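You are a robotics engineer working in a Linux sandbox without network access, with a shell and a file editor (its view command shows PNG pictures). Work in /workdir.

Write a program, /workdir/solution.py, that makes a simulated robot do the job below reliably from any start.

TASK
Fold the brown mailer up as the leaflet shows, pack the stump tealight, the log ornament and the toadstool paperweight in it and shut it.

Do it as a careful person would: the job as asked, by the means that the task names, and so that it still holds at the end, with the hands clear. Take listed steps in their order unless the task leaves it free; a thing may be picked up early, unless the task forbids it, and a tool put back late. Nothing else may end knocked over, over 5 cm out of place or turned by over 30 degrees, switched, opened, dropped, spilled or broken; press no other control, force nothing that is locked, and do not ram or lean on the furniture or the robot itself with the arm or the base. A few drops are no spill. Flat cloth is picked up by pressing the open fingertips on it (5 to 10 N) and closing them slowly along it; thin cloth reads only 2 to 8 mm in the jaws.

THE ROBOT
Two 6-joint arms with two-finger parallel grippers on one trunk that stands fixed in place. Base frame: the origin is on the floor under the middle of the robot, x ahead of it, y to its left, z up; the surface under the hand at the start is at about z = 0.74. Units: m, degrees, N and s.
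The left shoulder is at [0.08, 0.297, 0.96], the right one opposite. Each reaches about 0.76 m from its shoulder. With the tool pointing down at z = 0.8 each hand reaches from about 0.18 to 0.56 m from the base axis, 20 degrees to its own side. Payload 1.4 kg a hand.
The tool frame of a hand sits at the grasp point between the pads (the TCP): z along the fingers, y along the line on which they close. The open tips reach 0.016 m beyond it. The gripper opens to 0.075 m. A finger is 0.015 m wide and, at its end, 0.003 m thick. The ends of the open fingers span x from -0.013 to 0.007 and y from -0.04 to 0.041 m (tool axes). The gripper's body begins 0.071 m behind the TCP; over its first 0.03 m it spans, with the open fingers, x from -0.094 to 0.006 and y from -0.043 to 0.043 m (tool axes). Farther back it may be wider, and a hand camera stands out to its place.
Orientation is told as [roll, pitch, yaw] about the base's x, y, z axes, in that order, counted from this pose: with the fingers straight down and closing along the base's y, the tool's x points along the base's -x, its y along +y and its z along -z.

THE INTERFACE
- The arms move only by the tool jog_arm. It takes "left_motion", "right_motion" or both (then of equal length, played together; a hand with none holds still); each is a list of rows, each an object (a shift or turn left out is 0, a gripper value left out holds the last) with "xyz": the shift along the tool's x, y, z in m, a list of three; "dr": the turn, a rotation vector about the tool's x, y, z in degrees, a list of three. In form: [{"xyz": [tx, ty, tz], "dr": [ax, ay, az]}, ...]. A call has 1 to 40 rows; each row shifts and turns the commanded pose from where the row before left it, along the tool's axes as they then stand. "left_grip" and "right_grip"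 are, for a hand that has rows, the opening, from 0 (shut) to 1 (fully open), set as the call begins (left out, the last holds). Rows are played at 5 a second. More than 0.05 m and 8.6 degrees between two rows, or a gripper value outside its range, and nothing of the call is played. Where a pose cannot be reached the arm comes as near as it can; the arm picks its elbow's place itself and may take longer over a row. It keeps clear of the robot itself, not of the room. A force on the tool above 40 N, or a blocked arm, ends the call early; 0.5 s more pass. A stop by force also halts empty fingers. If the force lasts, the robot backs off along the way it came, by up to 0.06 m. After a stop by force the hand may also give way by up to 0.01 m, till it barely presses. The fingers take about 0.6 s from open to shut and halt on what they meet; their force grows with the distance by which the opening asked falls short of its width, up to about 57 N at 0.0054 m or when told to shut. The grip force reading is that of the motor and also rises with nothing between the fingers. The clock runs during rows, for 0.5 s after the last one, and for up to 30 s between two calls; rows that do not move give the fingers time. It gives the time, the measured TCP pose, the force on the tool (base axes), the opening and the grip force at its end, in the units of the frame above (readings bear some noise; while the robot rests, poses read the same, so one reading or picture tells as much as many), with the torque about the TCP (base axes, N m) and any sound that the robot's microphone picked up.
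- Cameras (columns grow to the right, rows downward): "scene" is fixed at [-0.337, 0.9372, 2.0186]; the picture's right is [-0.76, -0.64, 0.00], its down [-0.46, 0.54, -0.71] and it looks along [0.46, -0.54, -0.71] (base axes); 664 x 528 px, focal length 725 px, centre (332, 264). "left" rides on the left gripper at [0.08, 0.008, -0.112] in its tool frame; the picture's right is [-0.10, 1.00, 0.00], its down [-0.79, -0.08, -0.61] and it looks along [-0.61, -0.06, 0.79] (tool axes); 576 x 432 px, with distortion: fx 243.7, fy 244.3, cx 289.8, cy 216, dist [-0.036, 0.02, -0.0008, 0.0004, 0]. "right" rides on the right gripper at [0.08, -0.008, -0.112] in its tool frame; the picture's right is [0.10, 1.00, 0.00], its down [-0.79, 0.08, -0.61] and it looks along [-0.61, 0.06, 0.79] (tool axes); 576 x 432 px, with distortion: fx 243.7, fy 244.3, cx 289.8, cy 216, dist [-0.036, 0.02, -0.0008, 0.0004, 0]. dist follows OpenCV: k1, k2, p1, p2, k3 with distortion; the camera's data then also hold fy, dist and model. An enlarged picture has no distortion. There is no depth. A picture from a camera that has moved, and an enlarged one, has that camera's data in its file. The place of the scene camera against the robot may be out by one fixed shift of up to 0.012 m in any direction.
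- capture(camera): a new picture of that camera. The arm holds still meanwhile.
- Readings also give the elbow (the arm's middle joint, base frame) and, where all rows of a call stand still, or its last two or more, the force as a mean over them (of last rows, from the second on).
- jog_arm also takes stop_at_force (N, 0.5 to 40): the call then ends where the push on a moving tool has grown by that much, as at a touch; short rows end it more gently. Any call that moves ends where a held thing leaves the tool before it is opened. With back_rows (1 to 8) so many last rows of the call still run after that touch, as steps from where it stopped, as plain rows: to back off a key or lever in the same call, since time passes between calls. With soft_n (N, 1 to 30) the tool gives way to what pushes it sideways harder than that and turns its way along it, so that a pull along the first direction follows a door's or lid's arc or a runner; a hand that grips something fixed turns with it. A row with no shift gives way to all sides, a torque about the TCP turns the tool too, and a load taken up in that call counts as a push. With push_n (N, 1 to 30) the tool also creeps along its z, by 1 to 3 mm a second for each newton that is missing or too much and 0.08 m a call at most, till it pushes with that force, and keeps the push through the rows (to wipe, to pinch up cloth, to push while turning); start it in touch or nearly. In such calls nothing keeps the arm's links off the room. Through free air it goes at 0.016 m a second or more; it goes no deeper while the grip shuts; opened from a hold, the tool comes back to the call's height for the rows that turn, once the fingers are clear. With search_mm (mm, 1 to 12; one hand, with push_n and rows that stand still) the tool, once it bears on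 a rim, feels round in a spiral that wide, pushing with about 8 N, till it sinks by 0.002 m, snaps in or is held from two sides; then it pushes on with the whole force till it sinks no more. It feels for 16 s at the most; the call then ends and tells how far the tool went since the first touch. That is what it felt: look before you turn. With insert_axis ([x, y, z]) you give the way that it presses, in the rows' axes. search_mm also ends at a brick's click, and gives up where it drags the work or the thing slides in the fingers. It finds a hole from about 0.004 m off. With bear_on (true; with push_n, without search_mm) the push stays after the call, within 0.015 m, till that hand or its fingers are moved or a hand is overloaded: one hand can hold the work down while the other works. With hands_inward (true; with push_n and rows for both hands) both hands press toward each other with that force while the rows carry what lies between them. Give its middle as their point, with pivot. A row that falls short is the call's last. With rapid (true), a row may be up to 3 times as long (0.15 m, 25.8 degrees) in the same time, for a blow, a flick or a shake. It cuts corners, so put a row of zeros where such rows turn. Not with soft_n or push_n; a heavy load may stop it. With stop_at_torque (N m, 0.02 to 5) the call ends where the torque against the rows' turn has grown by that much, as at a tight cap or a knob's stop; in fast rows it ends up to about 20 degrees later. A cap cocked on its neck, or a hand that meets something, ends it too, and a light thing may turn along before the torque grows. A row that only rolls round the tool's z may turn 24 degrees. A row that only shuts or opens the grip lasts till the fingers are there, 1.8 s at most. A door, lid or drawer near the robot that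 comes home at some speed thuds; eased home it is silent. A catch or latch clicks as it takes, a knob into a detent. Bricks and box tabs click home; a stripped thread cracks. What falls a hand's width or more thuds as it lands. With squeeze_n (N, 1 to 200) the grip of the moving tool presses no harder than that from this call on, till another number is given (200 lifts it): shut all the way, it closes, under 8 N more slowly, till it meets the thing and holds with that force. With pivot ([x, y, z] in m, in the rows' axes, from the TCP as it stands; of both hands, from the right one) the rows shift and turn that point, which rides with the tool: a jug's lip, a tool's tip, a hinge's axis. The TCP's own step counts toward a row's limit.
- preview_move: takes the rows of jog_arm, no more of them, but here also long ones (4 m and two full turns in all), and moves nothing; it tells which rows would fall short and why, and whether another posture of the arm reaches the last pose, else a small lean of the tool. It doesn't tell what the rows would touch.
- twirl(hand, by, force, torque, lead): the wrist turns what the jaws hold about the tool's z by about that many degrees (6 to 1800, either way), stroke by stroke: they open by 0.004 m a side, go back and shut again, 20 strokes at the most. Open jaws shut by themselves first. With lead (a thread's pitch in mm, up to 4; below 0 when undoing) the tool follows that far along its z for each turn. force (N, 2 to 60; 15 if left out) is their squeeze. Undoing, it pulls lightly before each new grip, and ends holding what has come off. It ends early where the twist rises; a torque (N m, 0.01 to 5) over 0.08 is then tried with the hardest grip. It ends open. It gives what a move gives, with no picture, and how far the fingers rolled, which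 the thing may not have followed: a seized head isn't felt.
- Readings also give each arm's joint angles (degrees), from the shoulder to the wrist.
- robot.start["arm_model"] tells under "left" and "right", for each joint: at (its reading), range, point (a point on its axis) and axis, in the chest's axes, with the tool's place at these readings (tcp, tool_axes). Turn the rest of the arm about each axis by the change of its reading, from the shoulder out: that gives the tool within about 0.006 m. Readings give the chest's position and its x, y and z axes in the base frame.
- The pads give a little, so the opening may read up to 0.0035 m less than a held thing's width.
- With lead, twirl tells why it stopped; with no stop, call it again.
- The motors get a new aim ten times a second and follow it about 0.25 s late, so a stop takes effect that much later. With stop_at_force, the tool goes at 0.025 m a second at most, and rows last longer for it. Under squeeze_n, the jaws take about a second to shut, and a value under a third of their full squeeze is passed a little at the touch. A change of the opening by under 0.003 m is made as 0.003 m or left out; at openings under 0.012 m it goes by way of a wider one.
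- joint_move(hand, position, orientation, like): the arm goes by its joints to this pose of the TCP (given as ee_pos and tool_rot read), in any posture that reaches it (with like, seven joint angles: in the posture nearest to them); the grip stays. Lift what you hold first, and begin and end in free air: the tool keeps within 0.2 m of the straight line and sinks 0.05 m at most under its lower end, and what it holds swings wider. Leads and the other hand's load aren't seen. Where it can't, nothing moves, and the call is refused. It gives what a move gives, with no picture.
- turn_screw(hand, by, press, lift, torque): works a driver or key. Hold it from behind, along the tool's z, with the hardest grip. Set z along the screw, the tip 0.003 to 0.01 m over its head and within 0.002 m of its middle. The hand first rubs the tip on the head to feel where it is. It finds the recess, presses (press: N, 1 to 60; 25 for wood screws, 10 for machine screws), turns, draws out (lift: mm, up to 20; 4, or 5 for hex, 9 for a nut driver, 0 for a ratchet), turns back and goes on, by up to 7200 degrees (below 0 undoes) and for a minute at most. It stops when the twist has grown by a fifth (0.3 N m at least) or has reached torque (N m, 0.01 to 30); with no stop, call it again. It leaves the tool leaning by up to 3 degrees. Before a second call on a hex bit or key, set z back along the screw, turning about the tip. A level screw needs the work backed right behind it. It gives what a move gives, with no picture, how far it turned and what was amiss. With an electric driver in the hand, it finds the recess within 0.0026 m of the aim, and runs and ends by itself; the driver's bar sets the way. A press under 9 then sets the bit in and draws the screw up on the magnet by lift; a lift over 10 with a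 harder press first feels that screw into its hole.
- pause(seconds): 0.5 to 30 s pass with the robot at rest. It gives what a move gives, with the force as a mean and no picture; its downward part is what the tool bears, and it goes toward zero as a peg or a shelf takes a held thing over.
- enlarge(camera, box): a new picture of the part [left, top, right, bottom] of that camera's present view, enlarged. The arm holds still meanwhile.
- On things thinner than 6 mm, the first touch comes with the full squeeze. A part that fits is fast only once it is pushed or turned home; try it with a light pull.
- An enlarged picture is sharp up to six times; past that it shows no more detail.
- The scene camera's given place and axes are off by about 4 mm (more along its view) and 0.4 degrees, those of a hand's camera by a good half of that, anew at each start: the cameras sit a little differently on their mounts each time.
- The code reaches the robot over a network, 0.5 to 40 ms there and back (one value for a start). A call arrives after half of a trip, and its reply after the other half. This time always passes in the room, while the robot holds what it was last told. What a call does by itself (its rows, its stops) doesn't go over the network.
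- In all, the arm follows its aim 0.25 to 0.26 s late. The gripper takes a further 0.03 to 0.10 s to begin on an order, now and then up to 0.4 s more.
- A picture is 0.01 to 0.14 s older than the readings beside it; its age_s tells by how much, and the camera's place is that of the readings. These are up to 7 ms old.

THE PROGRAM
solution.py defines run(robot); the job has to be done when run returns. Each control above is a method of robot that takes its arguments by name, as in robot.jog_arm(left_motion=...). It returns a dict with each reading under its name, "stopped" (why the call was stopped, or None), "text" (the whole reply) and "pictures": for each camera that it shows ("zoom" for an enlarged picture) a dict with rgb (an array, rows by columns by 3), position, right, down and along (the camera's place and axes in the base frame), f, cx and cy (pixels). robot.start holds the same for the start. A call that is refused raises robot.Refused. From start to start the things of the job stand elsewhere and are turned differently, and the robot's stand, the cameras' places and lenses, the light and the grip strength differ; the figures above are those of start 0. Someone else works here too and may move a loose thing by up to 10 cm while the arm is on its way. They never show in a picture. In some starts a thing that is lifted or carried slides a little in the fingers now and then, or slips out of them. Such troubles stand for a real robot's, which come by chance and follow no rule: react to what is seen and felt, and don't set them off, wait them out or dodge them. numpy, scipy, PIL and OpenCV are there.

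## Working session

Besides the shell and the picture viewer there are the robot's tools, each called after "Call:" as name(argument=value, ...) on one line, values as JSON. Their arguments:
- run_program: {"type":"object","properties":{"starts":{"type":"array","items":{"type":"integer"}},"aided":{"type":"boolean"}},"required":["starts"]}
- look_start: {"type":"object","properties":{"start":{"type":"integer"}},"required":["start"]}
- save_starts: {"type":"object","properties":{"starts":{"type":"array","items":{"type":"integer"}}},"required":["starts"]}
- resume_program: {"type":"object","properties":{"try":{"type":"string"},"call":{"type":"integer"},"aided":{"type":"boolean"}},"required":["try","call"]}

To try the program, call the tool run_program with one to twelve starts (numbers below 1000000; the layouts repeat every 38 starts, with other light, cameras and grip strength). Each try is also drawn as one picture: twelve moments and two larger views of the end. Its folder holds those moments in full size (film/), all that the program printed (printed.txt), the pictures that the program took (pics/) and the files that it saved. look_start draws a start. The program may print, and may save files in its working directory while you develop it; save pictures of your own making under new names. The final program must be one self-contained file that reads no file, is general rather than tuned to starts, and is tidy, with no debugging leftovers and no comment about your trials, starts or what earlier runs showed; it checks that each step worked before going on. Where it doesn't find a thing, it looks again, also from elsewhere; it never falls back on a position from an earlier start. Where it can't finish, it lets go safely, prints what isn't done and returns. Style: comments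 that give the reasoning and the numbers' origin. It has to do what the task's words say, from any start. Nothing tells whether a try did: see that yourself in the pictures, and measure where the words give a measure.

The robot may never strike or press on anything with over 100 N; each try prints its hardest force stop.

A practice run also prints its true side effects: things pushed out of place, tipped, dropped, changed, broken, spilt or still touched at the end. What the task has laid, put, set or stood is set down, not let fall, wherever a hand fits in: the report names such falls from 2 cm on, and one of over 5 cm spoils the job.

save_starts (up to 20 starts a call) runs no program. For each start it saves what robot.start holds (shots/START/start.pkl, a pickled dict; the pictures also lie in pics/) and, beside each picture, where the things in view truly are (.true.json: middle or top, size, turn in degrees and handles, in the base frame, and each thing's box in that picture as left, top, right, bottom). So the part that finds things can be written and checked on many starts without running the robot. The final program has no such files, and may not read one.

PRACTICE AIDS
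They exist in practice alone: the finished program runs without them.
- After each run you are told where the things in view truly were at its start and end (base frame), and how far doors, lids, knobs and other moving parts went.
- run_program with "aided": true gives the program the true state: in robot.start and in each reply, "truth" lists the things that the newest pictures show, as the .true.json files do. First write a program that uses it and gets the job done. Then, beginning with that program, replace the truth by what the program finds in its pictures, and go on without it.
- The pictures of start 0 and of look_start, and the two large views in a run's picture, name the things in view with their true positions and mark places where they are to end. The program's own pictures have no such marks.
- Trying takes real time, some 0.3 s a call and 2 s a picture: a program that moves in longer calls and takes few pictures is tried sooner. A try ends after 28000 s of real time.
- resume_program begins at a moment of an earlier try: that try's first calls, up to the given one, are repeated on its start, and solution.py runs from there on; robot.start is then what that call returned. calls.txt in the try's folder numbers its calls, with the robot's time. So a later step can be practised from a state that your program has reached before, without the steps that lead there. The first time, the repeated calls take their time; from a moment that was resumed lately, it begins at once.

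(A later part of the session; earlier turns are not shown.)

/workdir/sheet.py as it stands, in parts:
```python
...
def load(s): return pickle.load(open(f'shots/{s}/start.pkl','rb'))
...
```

View /workdir/v/scenes0.png

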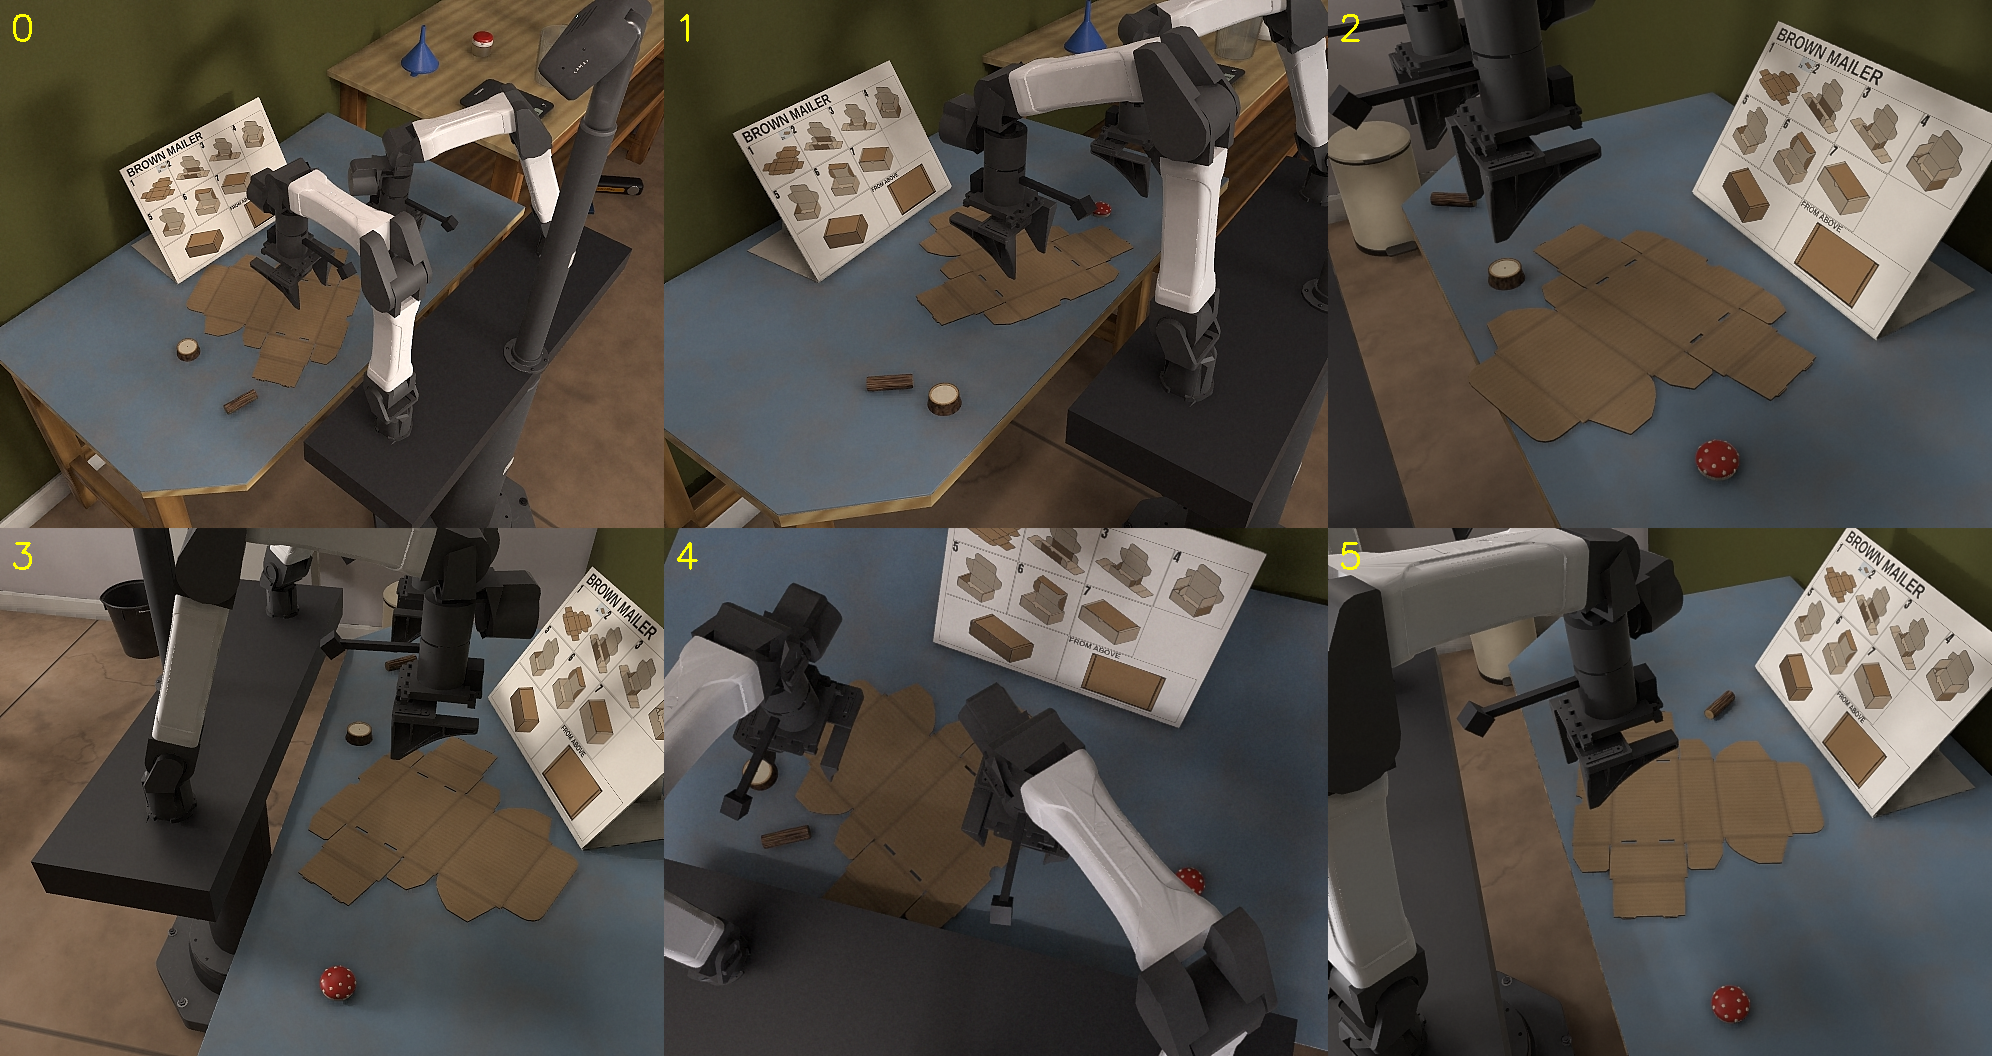

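View /workdir/v/scenes2.png

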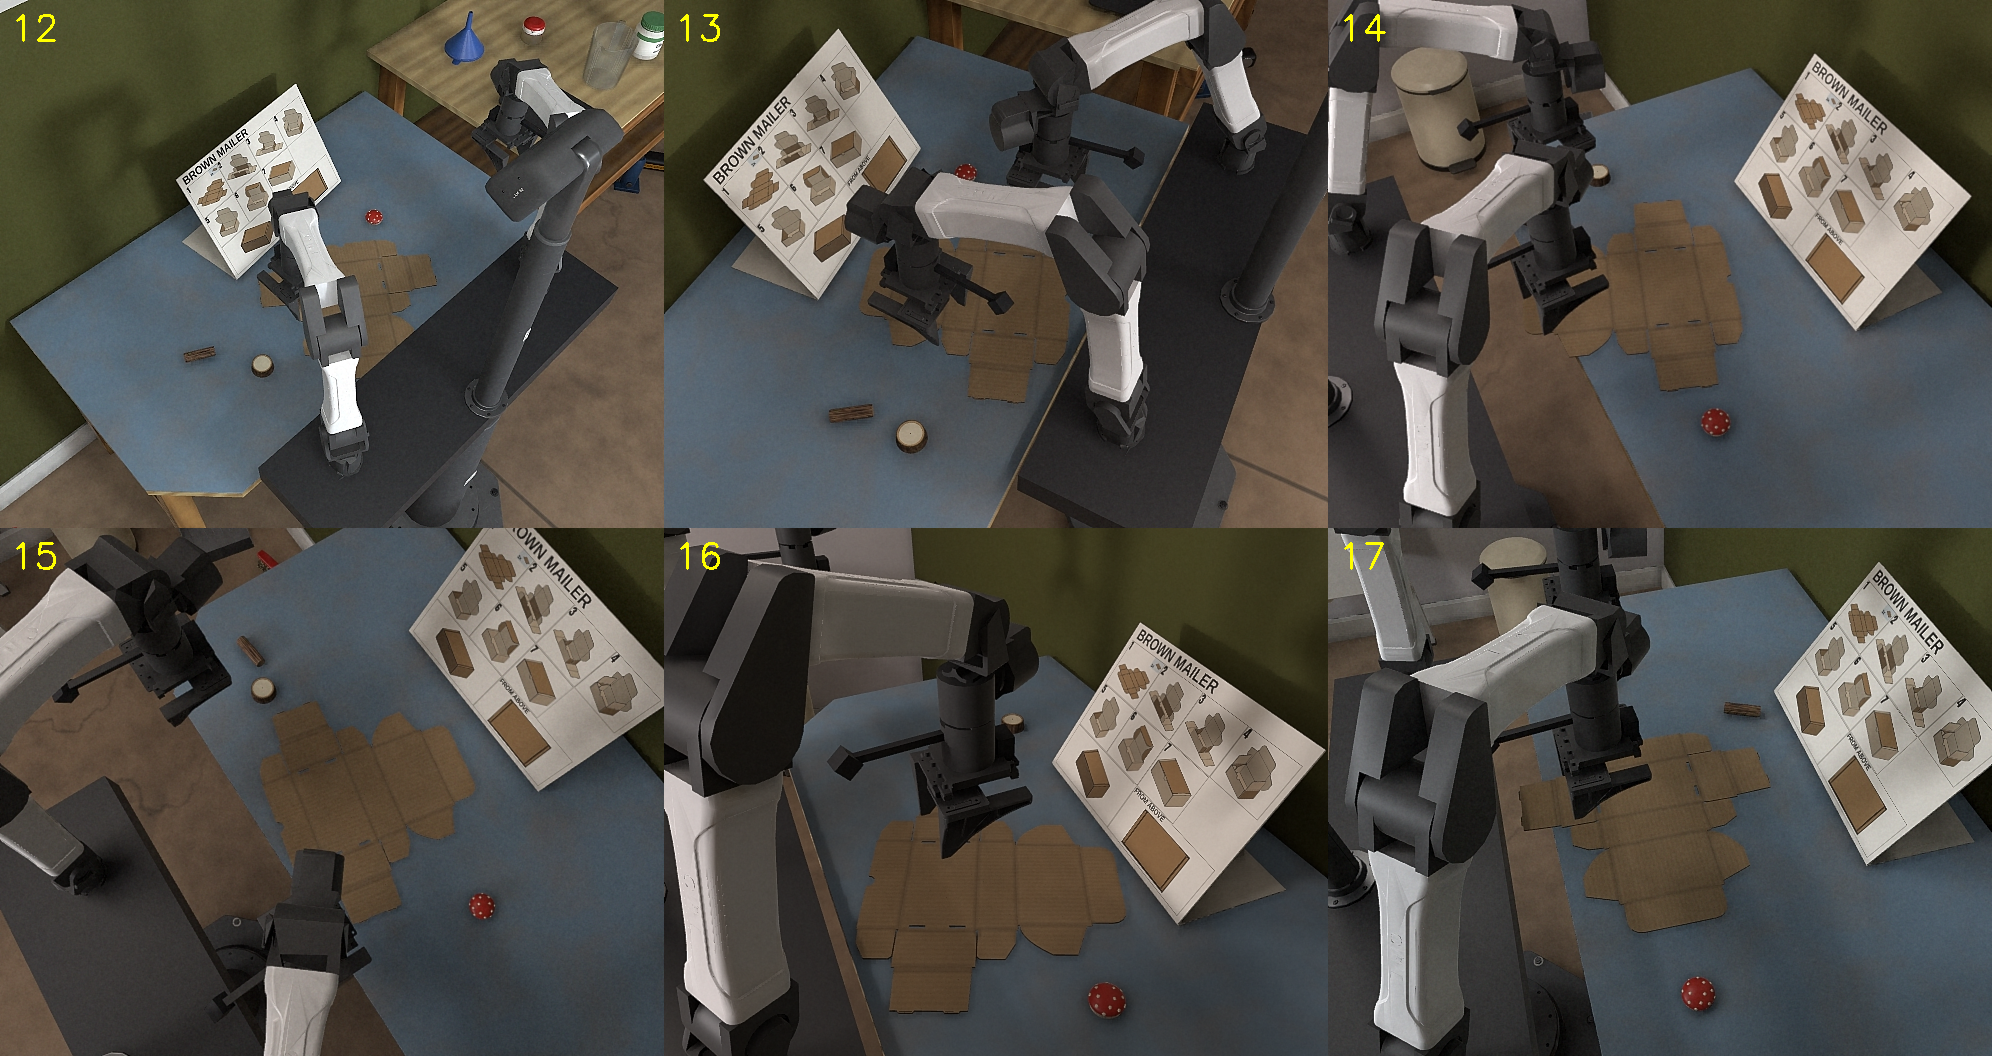

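```bash
cd /workdir; cat > solution.py <<'E'
import numpy as np
from PIL import Image
def run(robot):
    print(robot.start.get('truth'))
    print([a for a in dir(robot) if not a.startswith('_')])
    for i,b in enumerate([[380,20,664,340],[430,40,560,160],[540,80,664,200],[390,100,520,230],[460,140,600,300]]):
        r=robot.enlarge(camera='scene',box=b)
        print(r['text'], r['pictures'].keys(), r['pictures']['zoom']['rgb'].shape)
    for i,b in enumerate([[130,210,500,450]]):
        r=robot.enlarge(camera='scene',box=b)
E
```

```text
(no output)
```

Call:
run_program(starts=[2], aided=true)

```text
start 2: the program ran to its end; ended at 0 s after 6 calls; force stops 0; side effects: none; picture: runs/003_start2/film.png
truly, at the start (base frame, m): brown mailer middle [0.54, -0.048, 0.741], turned 108.0 degrees; stump tealight middle [0.37, 0.099, 0.75], turned -112.0 degrees; brown mailer inside top [0.536, -0.049, 0.743], turned 108.0 degrees; log ornament middle [0.362, 0.329, 0.75], turned 146.0 degrees; toadstool paperweight middle [0.458, -0.311, 0.75], turned -72.0 degrees; brown mailer tuck flap middle [0.308, -0.123, 0.741], turned to -0.0 degrees (shut 90.0, open 0.0); brown mailer right lid wing middle [0.35, -0.001, 0.741], turned to 0.0 degrees (shut 90.0, open 0.0); brown mailer lid middle [0.382, -0.099, 0.741], turned to -0.0 degrees (shut 90.0, open 0.0); brown mailer right back ear middle [0.426, 0.035, 0.741], turned to 0.0 degrees (shut 90.0, open 0.0); brown mailer right inner wall middle [0.482, 0.131, 0.741], turned to 0.0 degrees (shut 90.0, open 0.0); brown mailer left lid wing middle [0.413, -0.198, 0.741], turned to 0.0 degrees (shut 90.0, open 0.0); brown mailer right wall top middle [0.492, 0.1, 0.741], turned to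 0.0 degrees (shut 90.0, open 0.0); brown mailer right outer wall middle [0.502, 0.069, 0.741], turned to -0.0 degrees (shut 90.0, open 0.0); brown mailer back wall middle [0.46, -0.074, 0.741], turned to -0.0 degrees (shut 90.0, open 0.0); brown mailer left back ear middle [0.496, -0.182, 0.741], turned to 0.0 degrees (shut 90.0, open 0.0); brown mailer right front ear middle [0.583, 0.085, 0.741], turned to -0.0 degrees (shut 90.0, open 0.0)
truly, at the end (base frame, m): brown mailer middle [0.54, -0.048, 0.741], turned 108.0 degrees; stump tealight middle [0.37, 0.099, 0.75], turned -112.0 degrees; brown mailer inside top [0.536, -0.049, 0.743], turned 108.0 degrees; log ornament middle [0.362, 0.329, 0.75], turned 146.0 degrees; toadstool paperweight middle [0.458, -0.311, 0.75], turned -72.0 degrees; brown mailer tuck flap middle [0.308, -0.123, 0.741], turned to -0.0 degrees (shut 90.0, open 0.0); brown mailer right lid wing middle [0.35, -0.001, 0.741], turned to 0.0 degrees (shut 90.0, open 0.0); brown mailer lid middle [0.382, -0.099, 0.741], turned to -0.0 degrees (shut 90.0, open 0.0); brown mailer right back ear middle [0.426, 0.035, 0.741], turned to 0.0 degrees (shut 90.0, open 0.0); brown mailer right inner wall middle [0.482, 0.131, 0.741], turned to 0.0 degrees (shut 90.0, open 0.0); brown mailer left lid wing middle [0.413, -0.198, 0.741], turned to 0.0 degrees (shut 90.0, open 0.0); brown mailer right wall top middle [0.492, 0.1, 0.741], turned to 0.0 degrees (shut 90.0, open 0.0); brown mailer right outer wall middle [0.502, 0.069, 0.741], turned to -0.0 degrees (shut 90.0, open 0.0); brown mailer back wall middle [0.46, -0.074, 0.741], turned to -0.0 degrees (shut 90.0, open 0.0); brown mailer left back ear middle [0.496, -0.182, 0.741], turned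 to 0.0 degrees (shut 90.0, open 0.0); brown mailer right front ear middle [0.583, 0.085, 0.741], turned to -0.0 degrees (shut 90.0, open 0.0)
truly, parts that move: brown mailer tuck flap turns from 90 (shut) to 0 (open) degrees: -0 at the start, -0 to -0 on the way, -0 at the end; brown mailer right lid wing turns from 90 (shut) to 0 (open) degrees: 0 at the start, 0 to 0 on the way, 0 at the end; brown mailer lid turns from 90 (shut) to 0 (open) degrees: -0 at the start, -0 to -0 on the way, -0 at the end; brown mailer right back ear turns from 90 (shut) to 0 (open) degrees: 0 at the start, 0 to 0 on the way, 0 at the end; brown mailer right inner wall turns from 90 (shut) to 0 (open) degrees: 0 at the start, 0 to 0 on the way, 0 at the end; brown mailer left lid wing turns from 90 (shut) to 0 (open) degrees: 0 at the start, 0 to 0 on the way, 0 at the end; brown mailer right wall top turns from 90 (shut) to 0 (open) degrees: 0 at the start, 0 to 0 on the way, 0 at the end; brown mailer right outer wall turns from 90 (shut) to 0 (open) degrees: -0 at the start, -0 to -0 on the way, -0 at the end
id wing', 'centre': [0.35, -0.001, 0.741], 'handles': [[0.333, 0.016, 0.741]], 'moves': 'turns', 'axis': [0.95, 0.31, 0.0], 'pivot': [0.358, -0.02, 0.741], 'now': 0.0, 'shut_open': [90.0, 0.0]}, {'name': 'brown mailer lid', 'centre': [0.382, -0.099, 0.741], 'moves': 'turns', 'axis': [-0.31, 0.95, 0.0], 'pivot': [0.432, -0.083, 0.741], 'now': -0.0, 'shut_open': [90.0, 0.0]}, {'name': 'brown mailer right back ear', 'centre': [0.426, 0.035, 0.741], 'handles': [[0.425, 0.053, 0.741]], 'moves': 'turns', 'axis': [0.95, 0.31, 0.0], 'pivot': [0.432, 0.011, 0.741], 'now': 0.0, 'shut_open': [90.0, 0.0]}, {'name': 'brown mailer right inner wall', 'centre': [0.482, 0.131, 0.741], 'handles':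 [[0.475, 0.151, 0.741]], 'moves': 'turns', 'axis': [0.95, 0.31, 0.0], 'pivot': [0.491, 0.103, 0.741], 'now': 0.0, 'shut_open': [90.0, 0.0]}, {'name': 'brown mailer left lid wing', 'centre': [0.413, -0.198, 0.741], 'handles': [[0.409, -0.221, 0.741]], 'moves': 'turns', 'axis': [-0.95, -0.31, 0.0], 'pivot': [0.409, -0.177, 0.741], 'now': 0.0, 'shut_open': [90.0, 0.0]}, {'name': 'brown mailer right wall top', 'centre': [0.492, 0.1, 0.741], 'moves': 'turns', 'axis': [0.95, 0.31, 0.0], 'pivot': [0.493, 0.097, 0.741], 'now': 0.0, 'shut_open': [90.0, 0.0]}, {'name': 'brown mailer right outer wall', 'centre': [0.502, 0.069, 0.741], 'moves': 'turns', 'axis': [0.95, 0.31, 0.0], 'pivot': [0.511, 0.041, 0.741], 'now': -0.0, 'shut_open': [90.0, 0.0]}, {'name': 'brown mailer back wall', 'centre': [0.46, -0.074, 0.741], 'moves': 'turns', 'axis': [-0.31, 0.95, 0.0], 'pivot': [0.488, -0.065, 0.741], 'now': -0.0, 'shut_open': [90.0, 0.0]}, {'name': 'brown mailer left back ear', 'centre': [0.496, -0.182, 0.741], 'handles': [[0.506, -0.198, 0.741]], 'moves': 'turns', 'axis': [-0.95, -0.31, 0.0], 'pivot': [0.487, -0.16, 0.741], 'now': 0.0, 'shut_open': [90.0, 0.0]}, {'name': 'brown mailer right front ear', 'centre': [0.583, 0.085, 0.741], 'handles': [[0.573, 0.101, 0.741]], 'moves': 'turns', 'axis': [0.95, 0.31, 0.0], 'pivot': [0.592, 0.063, 0.741], 'now': -0.0, 'shut_open': [90.0, 0.0]}]
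['Refused', 'start']
1.65 times; it has an f, cx and cy of its own dict_keys(['zoom']) (528, 664, 3)
4.40 times; it has an f, cx and cy of its own dict_keys(['zoom']) (528, 664, 3)
4.40 times; it has an f, cx and cy of its own dict_keys(['zoom']) (528, 664, 3)
4.06 times; it has an f, cx and cy of its own dict_keys(['zoom']) (528, 664, 3)
3.30 times; it has an f, cx and cy of its own dict_keys(['zoom']) (528, 664, 3)
```

```bash
cd /workdir; ls -R runs/003_start2; cat runs/003_start2/calls.txt
```

```text
runs/003_start2:
calls.txt
film
film.png
pics
printed.txt
solution.py

runs/003_start2/film:
00_0s.png
01_0s.png
02_0s.png
03_0s.png
04_0s.png
05_0s.png
06_0s.png
07_0s.png
08_0s.png
09_0s.png
10_0s.png
11_0s.png

runs/003_start2/pics:
000_left.json
000_left.png
000_right.json
000_right.png
000_scene.json
000_scene.png
001_zoom.json
001_zoom.png
002_zoom.json
002_zoom.png
003_zoom.json
003_zoom.png
004_zoom.json
004_zoom.png
005_zoom.json
005_zoom.png
006_zoom.json
006_zoom.png
1 0.0 s enlarge
2 0.1 s enlarge
3 0.1 s enlarge
4 0.1 s enlarge
5 0.1 s enlarge
6 0.1 s enlarge
```

```bash
cd /workdir; python3 -c "
import cv2,numpy as np
t=[cv2.imread(f'runs/003_start2/pics/00{i}_zoom.png') for i in range(1,7)]
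cv2.imwrite('v/a.png',np.vstack([np.hstack(t[:3]),np.hstack(t[3:])]))
"
```

```text
(no output)
```

View /workdir/v/a.png

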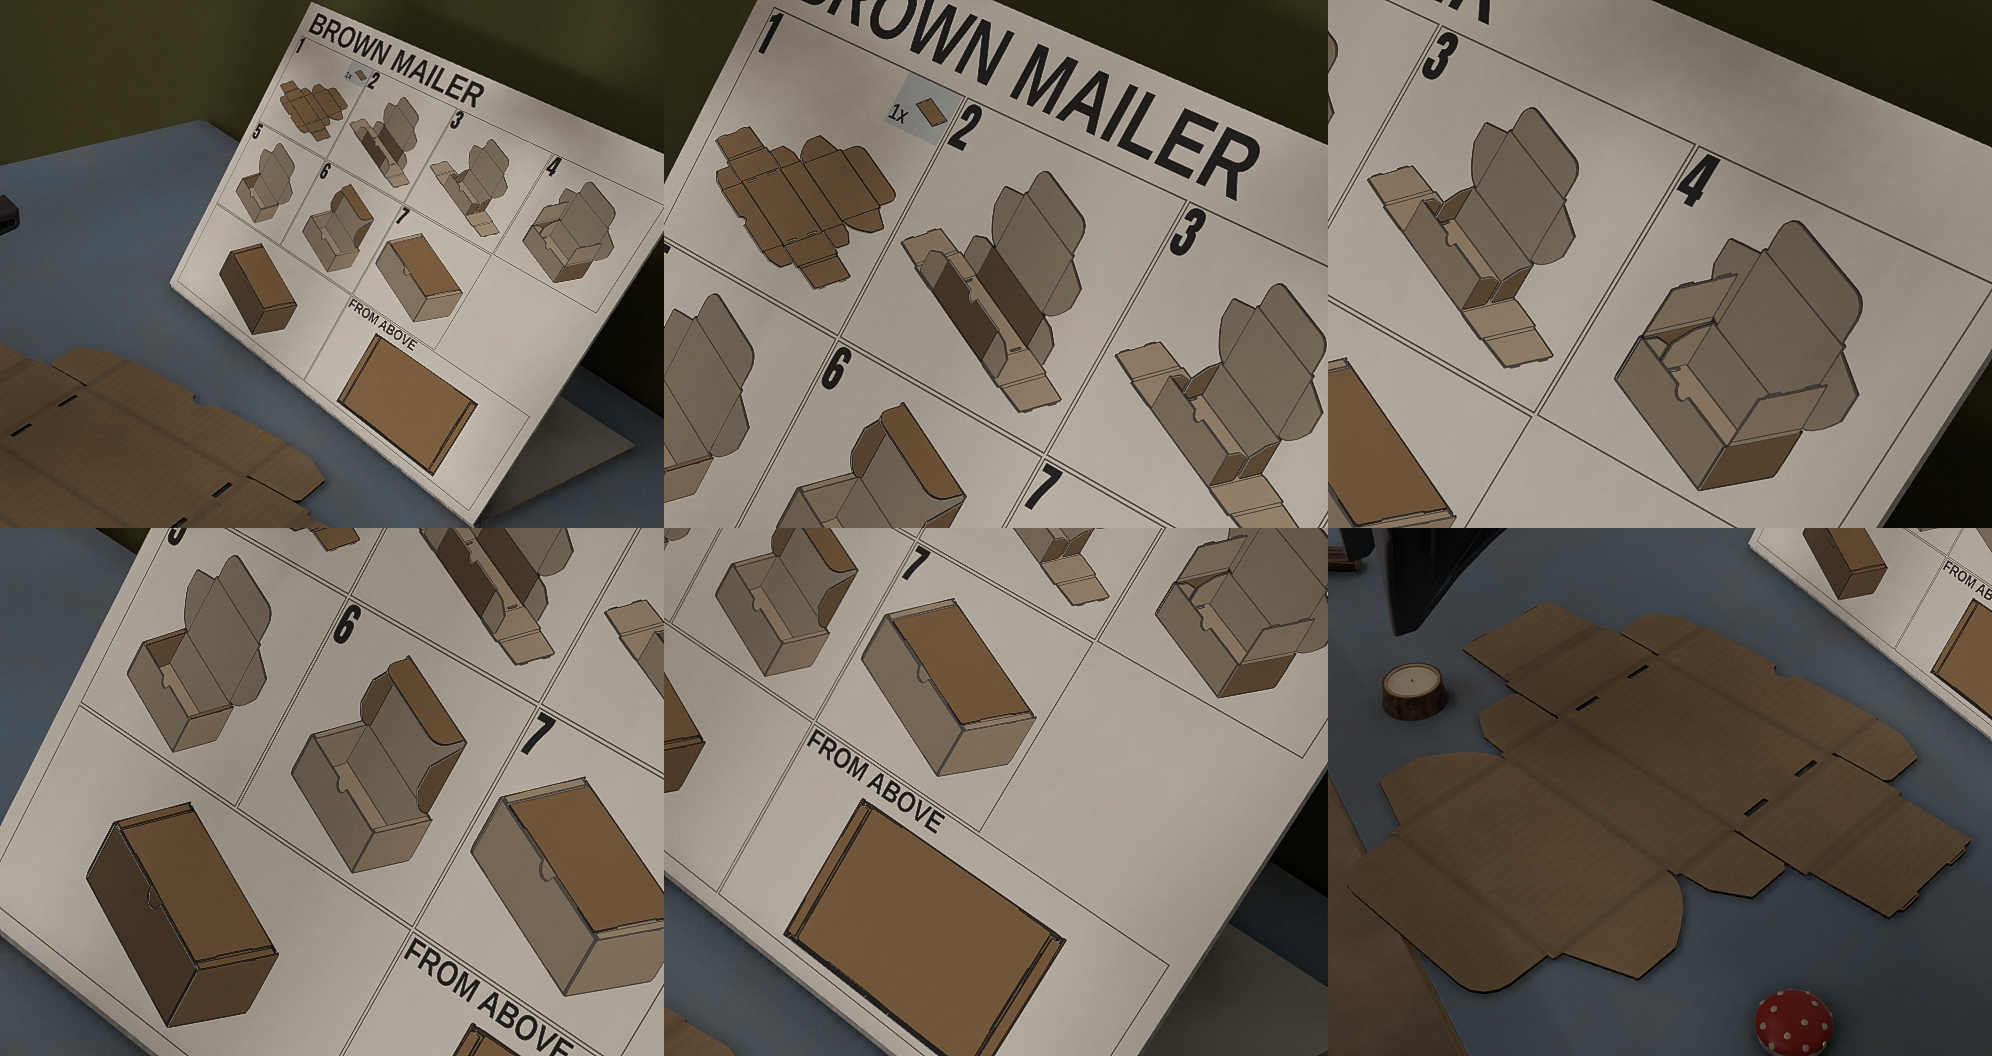

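View /workdir/runs/003_start2/film.png

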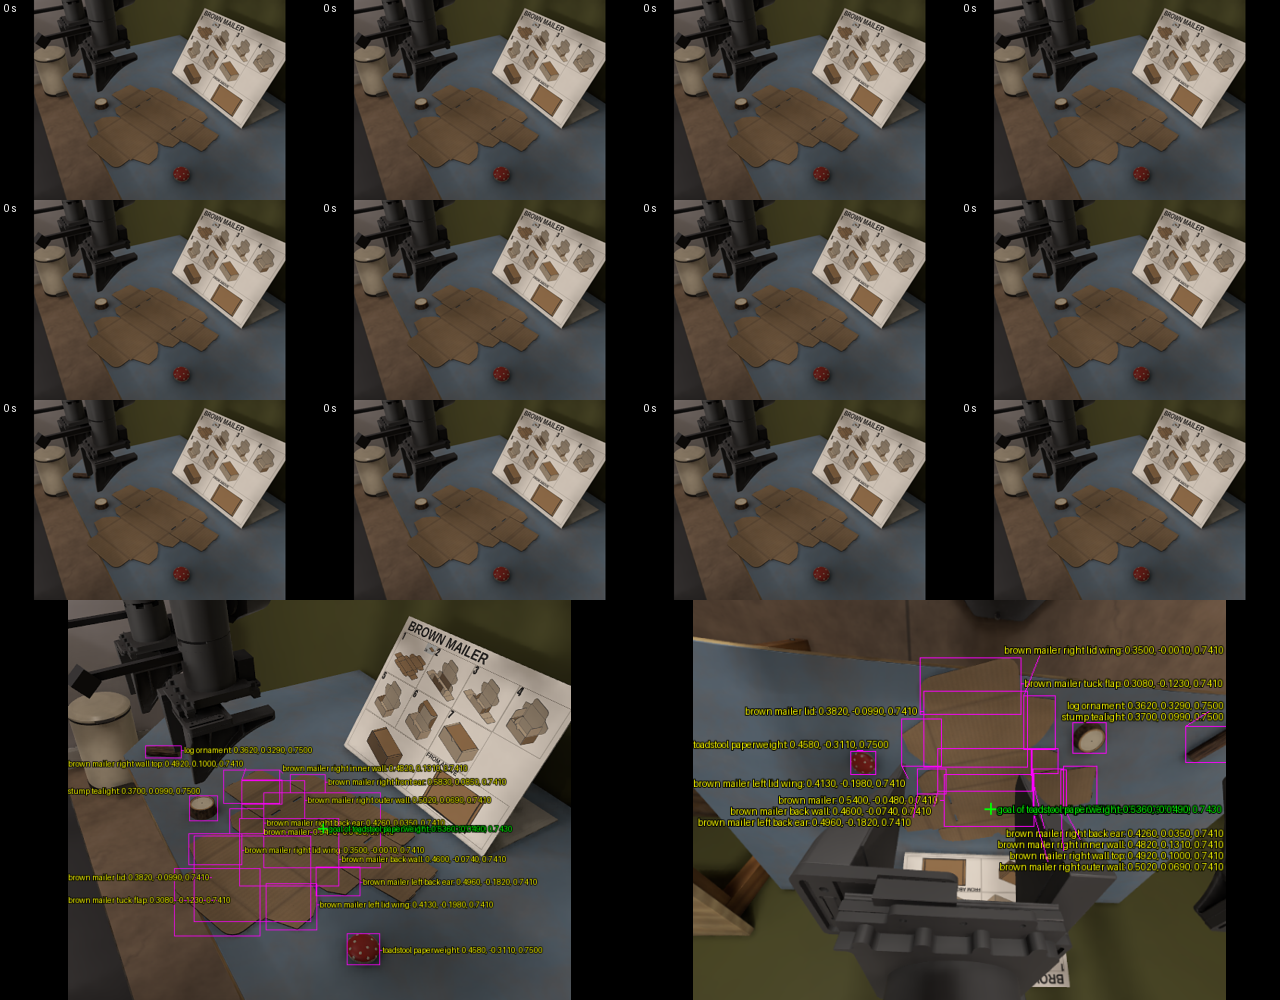

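```bash
cd /workdir; cat > geo.py <<'E'
import json,numpy as np,collections
acc=collections.defaultdict(list)
for s in range(38):
    d={}
    for c in ['scene','left','right']:
        for t in json.load(open(f'/workdir/shots/{s}/pics/000_{c}.true.json'))['things']:
            d[t['name']]=t
    m=d['brown mailer']; a=np.radians(m['yaw']); c=np.array(m['centre'])
    R=np.array([[np.cos(a),-np.sin(a),0],[np.sin(a),np.cos(a),0],[0,0,1]])
    for n,t in d.items():
        if 'pivot' in t:
            h=t.get('handles',[[np.nan]*3])[0]
            acc[n].append(np.r_[R.T@(np.array(t['pivot'])-c),R.T@(np.array(t['centre'])-c),R.T@np.array(t['axis']),R.T@(np.array(h)-c)])
        if n.endswith('inside'): acc[n].append(np.r_[R.T@(np.array(t['top'])-c),np.zeros(9)])
    names=[n for n in d if not n.startswith('brown')]
    if s<38 and len(names)!=3: print(s,names)
np.set_printoptions(precision=1,suppress=True,linewidth=200)
for n,v in acc.items():
    v=np.array(v); m=v.mean(0)
    print(n[13:].ljust(18),len(v),'piv',m[:3]*1000,'ctr',m[3:6]*1000,'ax',m[6:9],'h',m[9:]*1000,'sd',v.std(0)[:2]*1000)
import pickle
for s in range(38):
    st=pickle.load(open(f'shots/{s}/start.pkl','rb'))
    p=st['pictures']
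    print(s,st['left_ee_pos'],st['right_ee_pos'],st['left_tool_rot'],st['chest position'],p['scene']['position'].round(2).tolist(),p['scene']['f'],p['left']['f'],p['scene']['rgb'].shape[:2],p['left']['rgb'].shape[:2])
E
python3 geo.py
```

```text
12 ['stump tealight', 'log ornament', 'toadstool paperweight', 'resin scale']
23 ['stump tealight', 'log ornament', 'toadstool paperweight', 'resin scale']
25 ['stump tealight', 'log ornament', 'toadstool paperweight', 'resin scale']
26 ['stump tealight', 'log ornament', 'toadstool paperweight', 'resin scale']
inside             38 piv [0.1 4.1 2. ] ctr [0. 0. 0.] ax [0. 0. 0.] h [0. 0. 0.] sd [0.4 0.4]
front wall         31 piv [ -0.  -53.9   0. ] ctr [ -0.  -83.3   0. ] ax [-1.  0.  0.] h [nan nan nan] sd [0.4 0.4]
right front ear    32 piv [ 89.8 -84.3   0. ] ctr [113.6 -82.2   0. ] ax [-0. -1.  0.] h [131.9 -78.3   0. ] sd [0.6 0.5]
left front ear     28 piv [-89.8 -84.1   0. ] ctr [-113.6  -82.1    0. ] ax [0. 1. 0.] h [-131.9  -78.1    0. ] sd [0.5 0.5]
left inner wall    27 piv [-159.    -0.1    0. ] ctr [-188.    0.    0.] ax [0. 1. 0.] h [-209.4   -0.1    0. ] sd [0.5 0.8]
left wall top      27 piv [-152.3    0.1    0. ] ctr [-155.7    0.     0. ] ax [0. 1. 0.] h [nan nan nan] sd [0.4 0.8]
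left outer wall    34 piv [-93.3   0.1   0. ] ctr [-123.    0.    0.] ax [0. 1. 0.] h [nan nan nan] sd [0.4 0.5]
right outer wall   33 piv [93.4 -0.   0. ] ctr [123.1  -0.2   0. ] ax [-0. -1.  0.] h [nan nan nan] sd [0.4 0.5]
right wall top     32 piv [152.3  -0.    0. ] ctr [155.8  -0.1   0. ] ax [-0. -1.  0.] h [nan nan nan] sd [0.5 0.8]
right inner wall   29 piv [159.1  -0.1   0. ] ctr [188.2  -0.1   0. ] ax [-0. -1.  0.] h [209.4  -0.1   0. ] sd [0.4 0.9]
left back ear      23 piv [-89.8  84.2   0. ] ctr [-113.5   82.1    0. ] ax [0. 1. 0.] h [-131.9   78.2    0. ] sd [0.6 0.6]
back wall          32 piv [ 0.1 54.1  0. ] ctr [ 0.1 83.7  0. ] ax [ 1. -0.  0.] h [nan nan nan] sd [0.5 0.4]
right back ear     25 piv [90.  84.1  0. ] ctr [113.6  82.1   0. ] ax [-0. -1.  0.] h [132.   78.2   0. ] sd [0.6 0.5]
tuck flap          11 piv [  0.3 217.7   0. ] ctr [  0.1 243.6   0. ] ax [1. 0. 0.] h [  0.4 261.8   0. ] sd [1.2 0.6]
right lid wing     15 piv [ 82.2 163.8   0. ] ctr [103.5 166.    0. ] ax [-0. -1.  0.] h [124.  176.9   0. ] sd [0.8 0.5]
lid                16 piv [  0.2 113.    0. ] ctr [  0.2 165.5   0. ] ax [ 1. -0.  0.] h [nan nan nan] sd [0.7 0.5]
left lid wing      19 piv [-82.2 163.7   0. ] ctr [-103.7  166.     0. ] ax [-0.  1.  0.] h [-124.2  176.8    0. ] sd [1.  0.6]
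0 [0.2975, 0.2592, 1.0203] [0.2735, -0.0186, 0.9519] [-0.2, 0.1, 0.1] [0.0, -0.0001, 0.9599] [-0.34, 0.94, 2.02] 725.3 243.7 (528, 664) (432, 576)
1 [0.3233, 0.2927, 0.9509] [0.2721, -0.0192, 0.9519] [0.3, 0.6, 0.1] [-0.0002, 0.0001, 0.9601] [-0.14, 1.01, 1.55] 725.3 243.7 (528, 664) (432, 576)
2 [0.3065, 0.1367, 0.9798] [0.3044, -0.1377, 1.0123] [0.3, -0.3, 0.0] [-0.0001, 0.0002, 0.96] [0.17, -0.67, 1.35] 691.0 243.7 (528, 664) (432, 576)
3 [0.3237, 0.0784, 0.9532] [0.3626, -0.2174, 0.9735] [-0.5, 0.0, -0.2] [0.0, 0.0, 0.96] [0.42, -0.88, 1.47] 629.7 243.7 (528, 664) (432, 576)
4 [0.3094, 0.2486, 0.9526] [0.2727, -0.0286, 0.9523] [0.3, -0.4, 0.1] [0.0002, -0.0, 0.96] [0.14, -0.05, 1.78] 692.5 243.7 (528, 664) (432, 576)
5 [0.2467, 0.4779, 1.0214] [0.3068, -0.1333, 0.9846] [1.2, -0.1, 0.2] [-0.0001, 0.0004, 0.9601] [0.22, -0.64, 1.48] 630.0 243.7 (528, 664) (432, 576)
6 [0.2724, 0.0337, 0.9911] [0.3227, -0.2272, 1.0042] [-0.2, -0.5, -0.1] [-0.0, -0.0003, 0.9602] [-0.35, 1.5, 2.17] 725.3 243.7 (528, 664) (432, 576)
7 [0.3194, 0.3659, 0.9524] [0.2702, 0.0384, 0.9735] [0.3, -0.3, -0.4] [0.0, 0.0001, 0.96] [-0.23, -0.51, 1.75] 725.3 243.7 (528, 664) (432, 576)
8 [0.2721, 0.1886, 1.0094] [0.269, -0.0502, 0.9526] [0.4, 1.4, 0.0] [-0.0, 0.0002, 0.9601] [0.03, 1.01, 1.65] 725.3 243.7 (528, 664) (432, 576)
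9 [0.3195, 0.2337, 1.0022] [0.3205, -0.0949, 0.9528] [0.4, -0.2, 0.1] [-0.0001, -0.0001, 0.9601] [0.19, -0.77, 1.82] 725.3 243.7 (528, 664) (432, 576)
10 [0.322, 0.2254, 0.9508] [0.2702, -0.044, 0.9829] [0.9, 1.2, 0.1] [-0.0001, -0.0, 0.96] [0.21, 0.54, 1.61] 513.0 243.7 (528, 664) (432, 576)
11 [0.2425, 0.3047, 1.0079] [0.2749, -0.0128, 0.9528] [-0.8, 1.2, -0.3] [0.0002, -0.0, 0.96] [0.32, 0.87, 1.37] 677.1 243.7 (528, 664) (432, 576)
12 [0.2963, 0.1564, 0.9978] [0.2716, -0.4486, 0.9864] [-0.5, -0.4, 0.2] [0.0001, 0.0, 0.9601] [-0.29, 0.67, 2.22] 725.3 243.7 (528, 664) (432, 576)
13 [0.3438, 0.2987, 0.9518] [0.2741, 0.0005, 0.9509] [0.0, 0.0, 0.0] [0.0002, -0.0001, 0.9602] [0.03, 0.77, 1.87] 725.3 243.7 (528, 664) (432, 576)
14 [0.3713, 0.2175, 0.9525] [0.2713, -0.0414, 0.9523] [-0.6, 0.0, -0.1] [0.0, 0.0001, 0.96] [0.15, -0.69, 1.79] 725.3 243.7 (528, 664) (432, 576)
15 [0.3191, 0.4089, 1.02] [0.2724, 0.0153, 0.953] [0.4, -0.1, -0.1] [0.0, 0.0, 0.9599] [0.34, 0.01, 1.72] 520.0 243.7 (528, 664) (432, 576)
16 [0.2449, 0.4844, 0.9778] [0.3081, -0.1284, 0.9517] [1.2, 0.0, 0.1] [-0.0001, 0.0, 0.9601] [0.16, -0.63, 1.41] 588.4 243.7 (528, 664) (432, 576)
17 [0.309, 0.2477, 0.9891] [0.2726, -0.0046, 0.9526] [0.3, -0.3, 0.1] [0.0001, -0.0001, 0.96] [0.26, -0.5, 1.55] 595.0 243.7 (528, 664) (432, 576)
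18 [0.3238, 0.3619, 0.9512] [0.2679, 0.0551, 0.9515] [0.0, -1.2, -0.4] [-0.0, -0.0002, 0.9602] [0.23, -0.55, 1.45] 553.1 243.7 (528, 664) (432, 576)
19 [0.2985, 0.1516, 0.9783] [0.3113, -0.1189, 0.9526] [0.2, -0.4, -0.1] [-0.0, -0.0002, 0.9599] [0.14, 0.68, 1.52] 543.3 243.7 (528, 664) (432, 576)
20 [0.3318, 0.2147, 0.9859] [0.2709, -0.0413, 0.9722] [-0.2, -0.1, 0.1] [0.0, 0.0002, 0.96] [0.21, -0.68, 1.35] 596.3 243.7 (528, 664) (432, 576)
21 [0.2898, 0.5676, 0.9519] [0.2659, -0.0513, 0.9512] [0.8, -0.2, 0.1] [0.0, -0.0, 0.9601] [0.33, -0.75, 1.42] 571.7 243.7 (528, 664) (432, 576)
22 [0.2872, 0.1652, 0.9827] [0.2562, -0.097, 1.0135] [0.7, 0.4, -0.2] [-0.0001, 0.0, 0.96] [0.01, -0.99, 1.53] 725.3 243.7 (528, 664) (432, 576)
23 [0.3582, 0.2466, 0.9783] [0.2863, -0.4222, 0.987] [0.4, -0.2, 0.1] [-0.0002, 0.0, 0.9599] [0.2, -0.15, 1.83] 625.4 243.7 (528, 664) (432, 576)
24 [0.3258, 0.3324, 0.9903] [0.2726, 0.0027, 0.9522] [0.4, -0.1, -0.4] [-0.0001, 0.0, 0.9601] [0.16, -0.56, 1.44] 603.5 243.7 (528, 664) (432, 576)
25 [0.3601, 0.2372, 0.9512] [0.2877, -0.421, 0.973] [-0.5, 0.1, 0.0] [0.0, 0.0001, 0.9601] [-0.05, 1.31, 1.82] 725.3 243.7 (528, 664) (432, 576)
26 [0.2862, 0.2682, 0.9872] [0.3878, -0.4217, 0.9456] [-0.4, 0.8, 0.0] [0.0001, -0.0, 0.96] [0.31, -0.49, 1.69] 501.9 243.7 (528, 664) (432, 576)
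27 [0.287, 0.2702, 0.989] [0.2722, -0.0198, 0.9863] [-0.5, 0.0, 0.1] [0.0001, 0.0002, 0.9599] [0.1, 0.8, 1.35] 625.0 243.7 (528, 664) (432, 576)
28 [0.3223, 0.229, 1.0193] [0.2714, -0.0228, 0.9518] [-0.1, -0.1, 0.1] [0.0, 0.0001, 0.9601] [0.11, 0.73, 1.52] 664.8 243.7 (528, 664) (432, 576)
29 [0.3123, 0.1187, 0.952] [0.3131, -0.1145, 0.9516] [-0.5, -0.2, -0.1] [-0.0, 0.0, 0.96] [0.33, 0.73, 1.39] 564.6 243.7 (528, 664) (432, 576)
30 [0.3774, 0.2443, 0.9518] [0.324, -0.08, 0.9523] [0.3, -0.4, 0.1] [0.0, -0.0001, 0.9601] [-0.19, 1.02, 2.09] 725.3 243.7 (528, 664) (432, 576)
31 [0.2818, 0.1754, 1.0008] [0.3178, -0.1026, 0.9734] [0.6, 1.1, 0.0] [0.0001, -0.0001, 0.96] [0.31, -0.45, 1.59] 477.2 243.7 (528, 664) (432, 576)
32 [0.2574, 0.5896, 0.9528] [0.2711, -0.0418, 0.9522] [0.9, 0.1, 0.2] [-0.0001, -0.0001, 0.9599] [-0.03, 1.24, 1.54] 725.3 243.7 (528, 664) (432, 576)
33 [0.3579, 0.1671, 0.9526] [0.3105, -0.1212, 1.0023] [-0.7, -0.1, 0.0] [0.0001, 0.0003, 0.96] [0.05, -0.95, 1.55] 725.3 243.7 (528, 664) (432, 576)
34 [0.3188, 0.2293, 0.9524] [0.3249, -0.0824, 0.9526] [0.5, 1.0, -0.1] [0.0, -0.0, 0.9598] [-0.08, -0.89, 1.68] 725.3 243.7 (528, 664) (432, 576)
35 [0.3366, 0.3463, 0.9516] [0.2708, -0.0258, 0.9853] [-0.1, 1.4, -0.4] [-0.0001, -0.0001, 0.9599] [-0.25, 1.28, 1.95] 725.3 243.7 (528, 664) (432, 576)
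36 [0.2655, 0.0628, 1.0015] [0.339, -0.2035, 0.9855] [-0.6, -0.1, -0.1] [0.0, 0.0, 0.9599] [0.21, -0.81, 1.4] 725.3 243.7 (528, 664) (432, 576)
37 [0.3005, 0.2931, 0.9523] [0.2718, -0.0133, 0.9843] [-1.0, -0.1, 0.2] [0.0001, -0.0001, 0.96] [0.3, -0.55, 1.4] 602.5 243.7 (528, 664) (432, 576)
```

```bash
cd /workdir; cat > rect.py <<'E'
import json,numpy as np,cv2,pickle
def proj(cam,P):
    d=P-np.array(cam['position']); x=d@np.array(cam['right']); y=d@np.array(cam['down']); z=d@np.array(cam['along'])
    x=x/z;y=y/z
    if 'dist' in cam:
        k1,k2,p1,p2,k3=cam['dist']; r2=x*x+y*y; g=1+k1*r2+k2*r2*r2+k3*r2**3
        x,y=x*g+2*p1*x*y+p2*(r2+2*x*x), y*g+p1*(r2+2*y*y)+2*p2*x*y
    return np.stack([cam['f']*x+cam['cx'],cam.get('fy',cam['f'])*y+cam['cy']],-1)
def truth(s):
    d={}
    for c in ['scene','left','right']:
        for t in json.load(open(f'/workdir/shots/{s}/pics/000_{c}.true.json'))['things']:
            d[t['name']]=t
    return d
if __name__=='__main__':
    ims=[]
    for s in range(38):
        cam=pickle.load(open(f'shots/{s}/start.pkl','rb'))['pictures']['scene']
        xs=np.arange(0.9,0.0,-0.004); ys=np.arange(0.65,-0.55,-0.004)
        Y,X=np.meshgrid(ys,xs); P=np.stack([X,Y,np.full_like(X,0.741)],-1)
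        uv=proj(cam,P).astype(np.float32)
        im=cv2.remap(cam['rgb'],uv[...,0],uv[...,1],cv2.INTER_LINEAR)
        im=np.clip(im*1.4,0,255).astype(np.uint8)
        for x in (0.2,0.4,0.6,0.8): im[int((0.9-x)/0.004),::4]=255
        for y in (-.3,0,.3): im[::4,int((0.65-y)/0.004)]=255
        cv2.putText(im,str(s),(5,20),0,.7,(255,255,0),2)
        ims.append(im)
    while len(ims)<42: ims.append(ims[0]*0)
    cv2.imwrite('v/a.png',np.vstack([np.hstack(ims[k:k+6]) for k in range(0,42,6)])[:,:,::-1])
    cam=json.load(open('runs/003_start2/pics/006_zoom.json')); im=cv2.imread('runs/003_start2/pics/006_zoom.png')
    a=np.radians(108);R=np.array([[np.cos(a),-np.sin(a),0],[np.sin(a),np.cos(a),0],[0,0,1]])
    U,V=np.meshgrid(np.arange(-.24,.24,.0004),np.arange(.3,-.14,-.0004))
    P=np.stack([U,V,U*0+.002],-1)@R.T+[.54,-.048,.741]
    uv=proj(cam,P).astype(np.float32)
    cv2.imwrite('v/b.png',np.clip(cv2.remap(im,uv[...,0],uv[...,1],cv2.INTER_CUBIC)*2.0,0,255))
E
python3 rect.py
```

```text
[ WARN:0@0.561] global loadsave.cpp:1063 imwrite_ Unsupported depth image for selected encoder is fallbacked to CV_8U.
```

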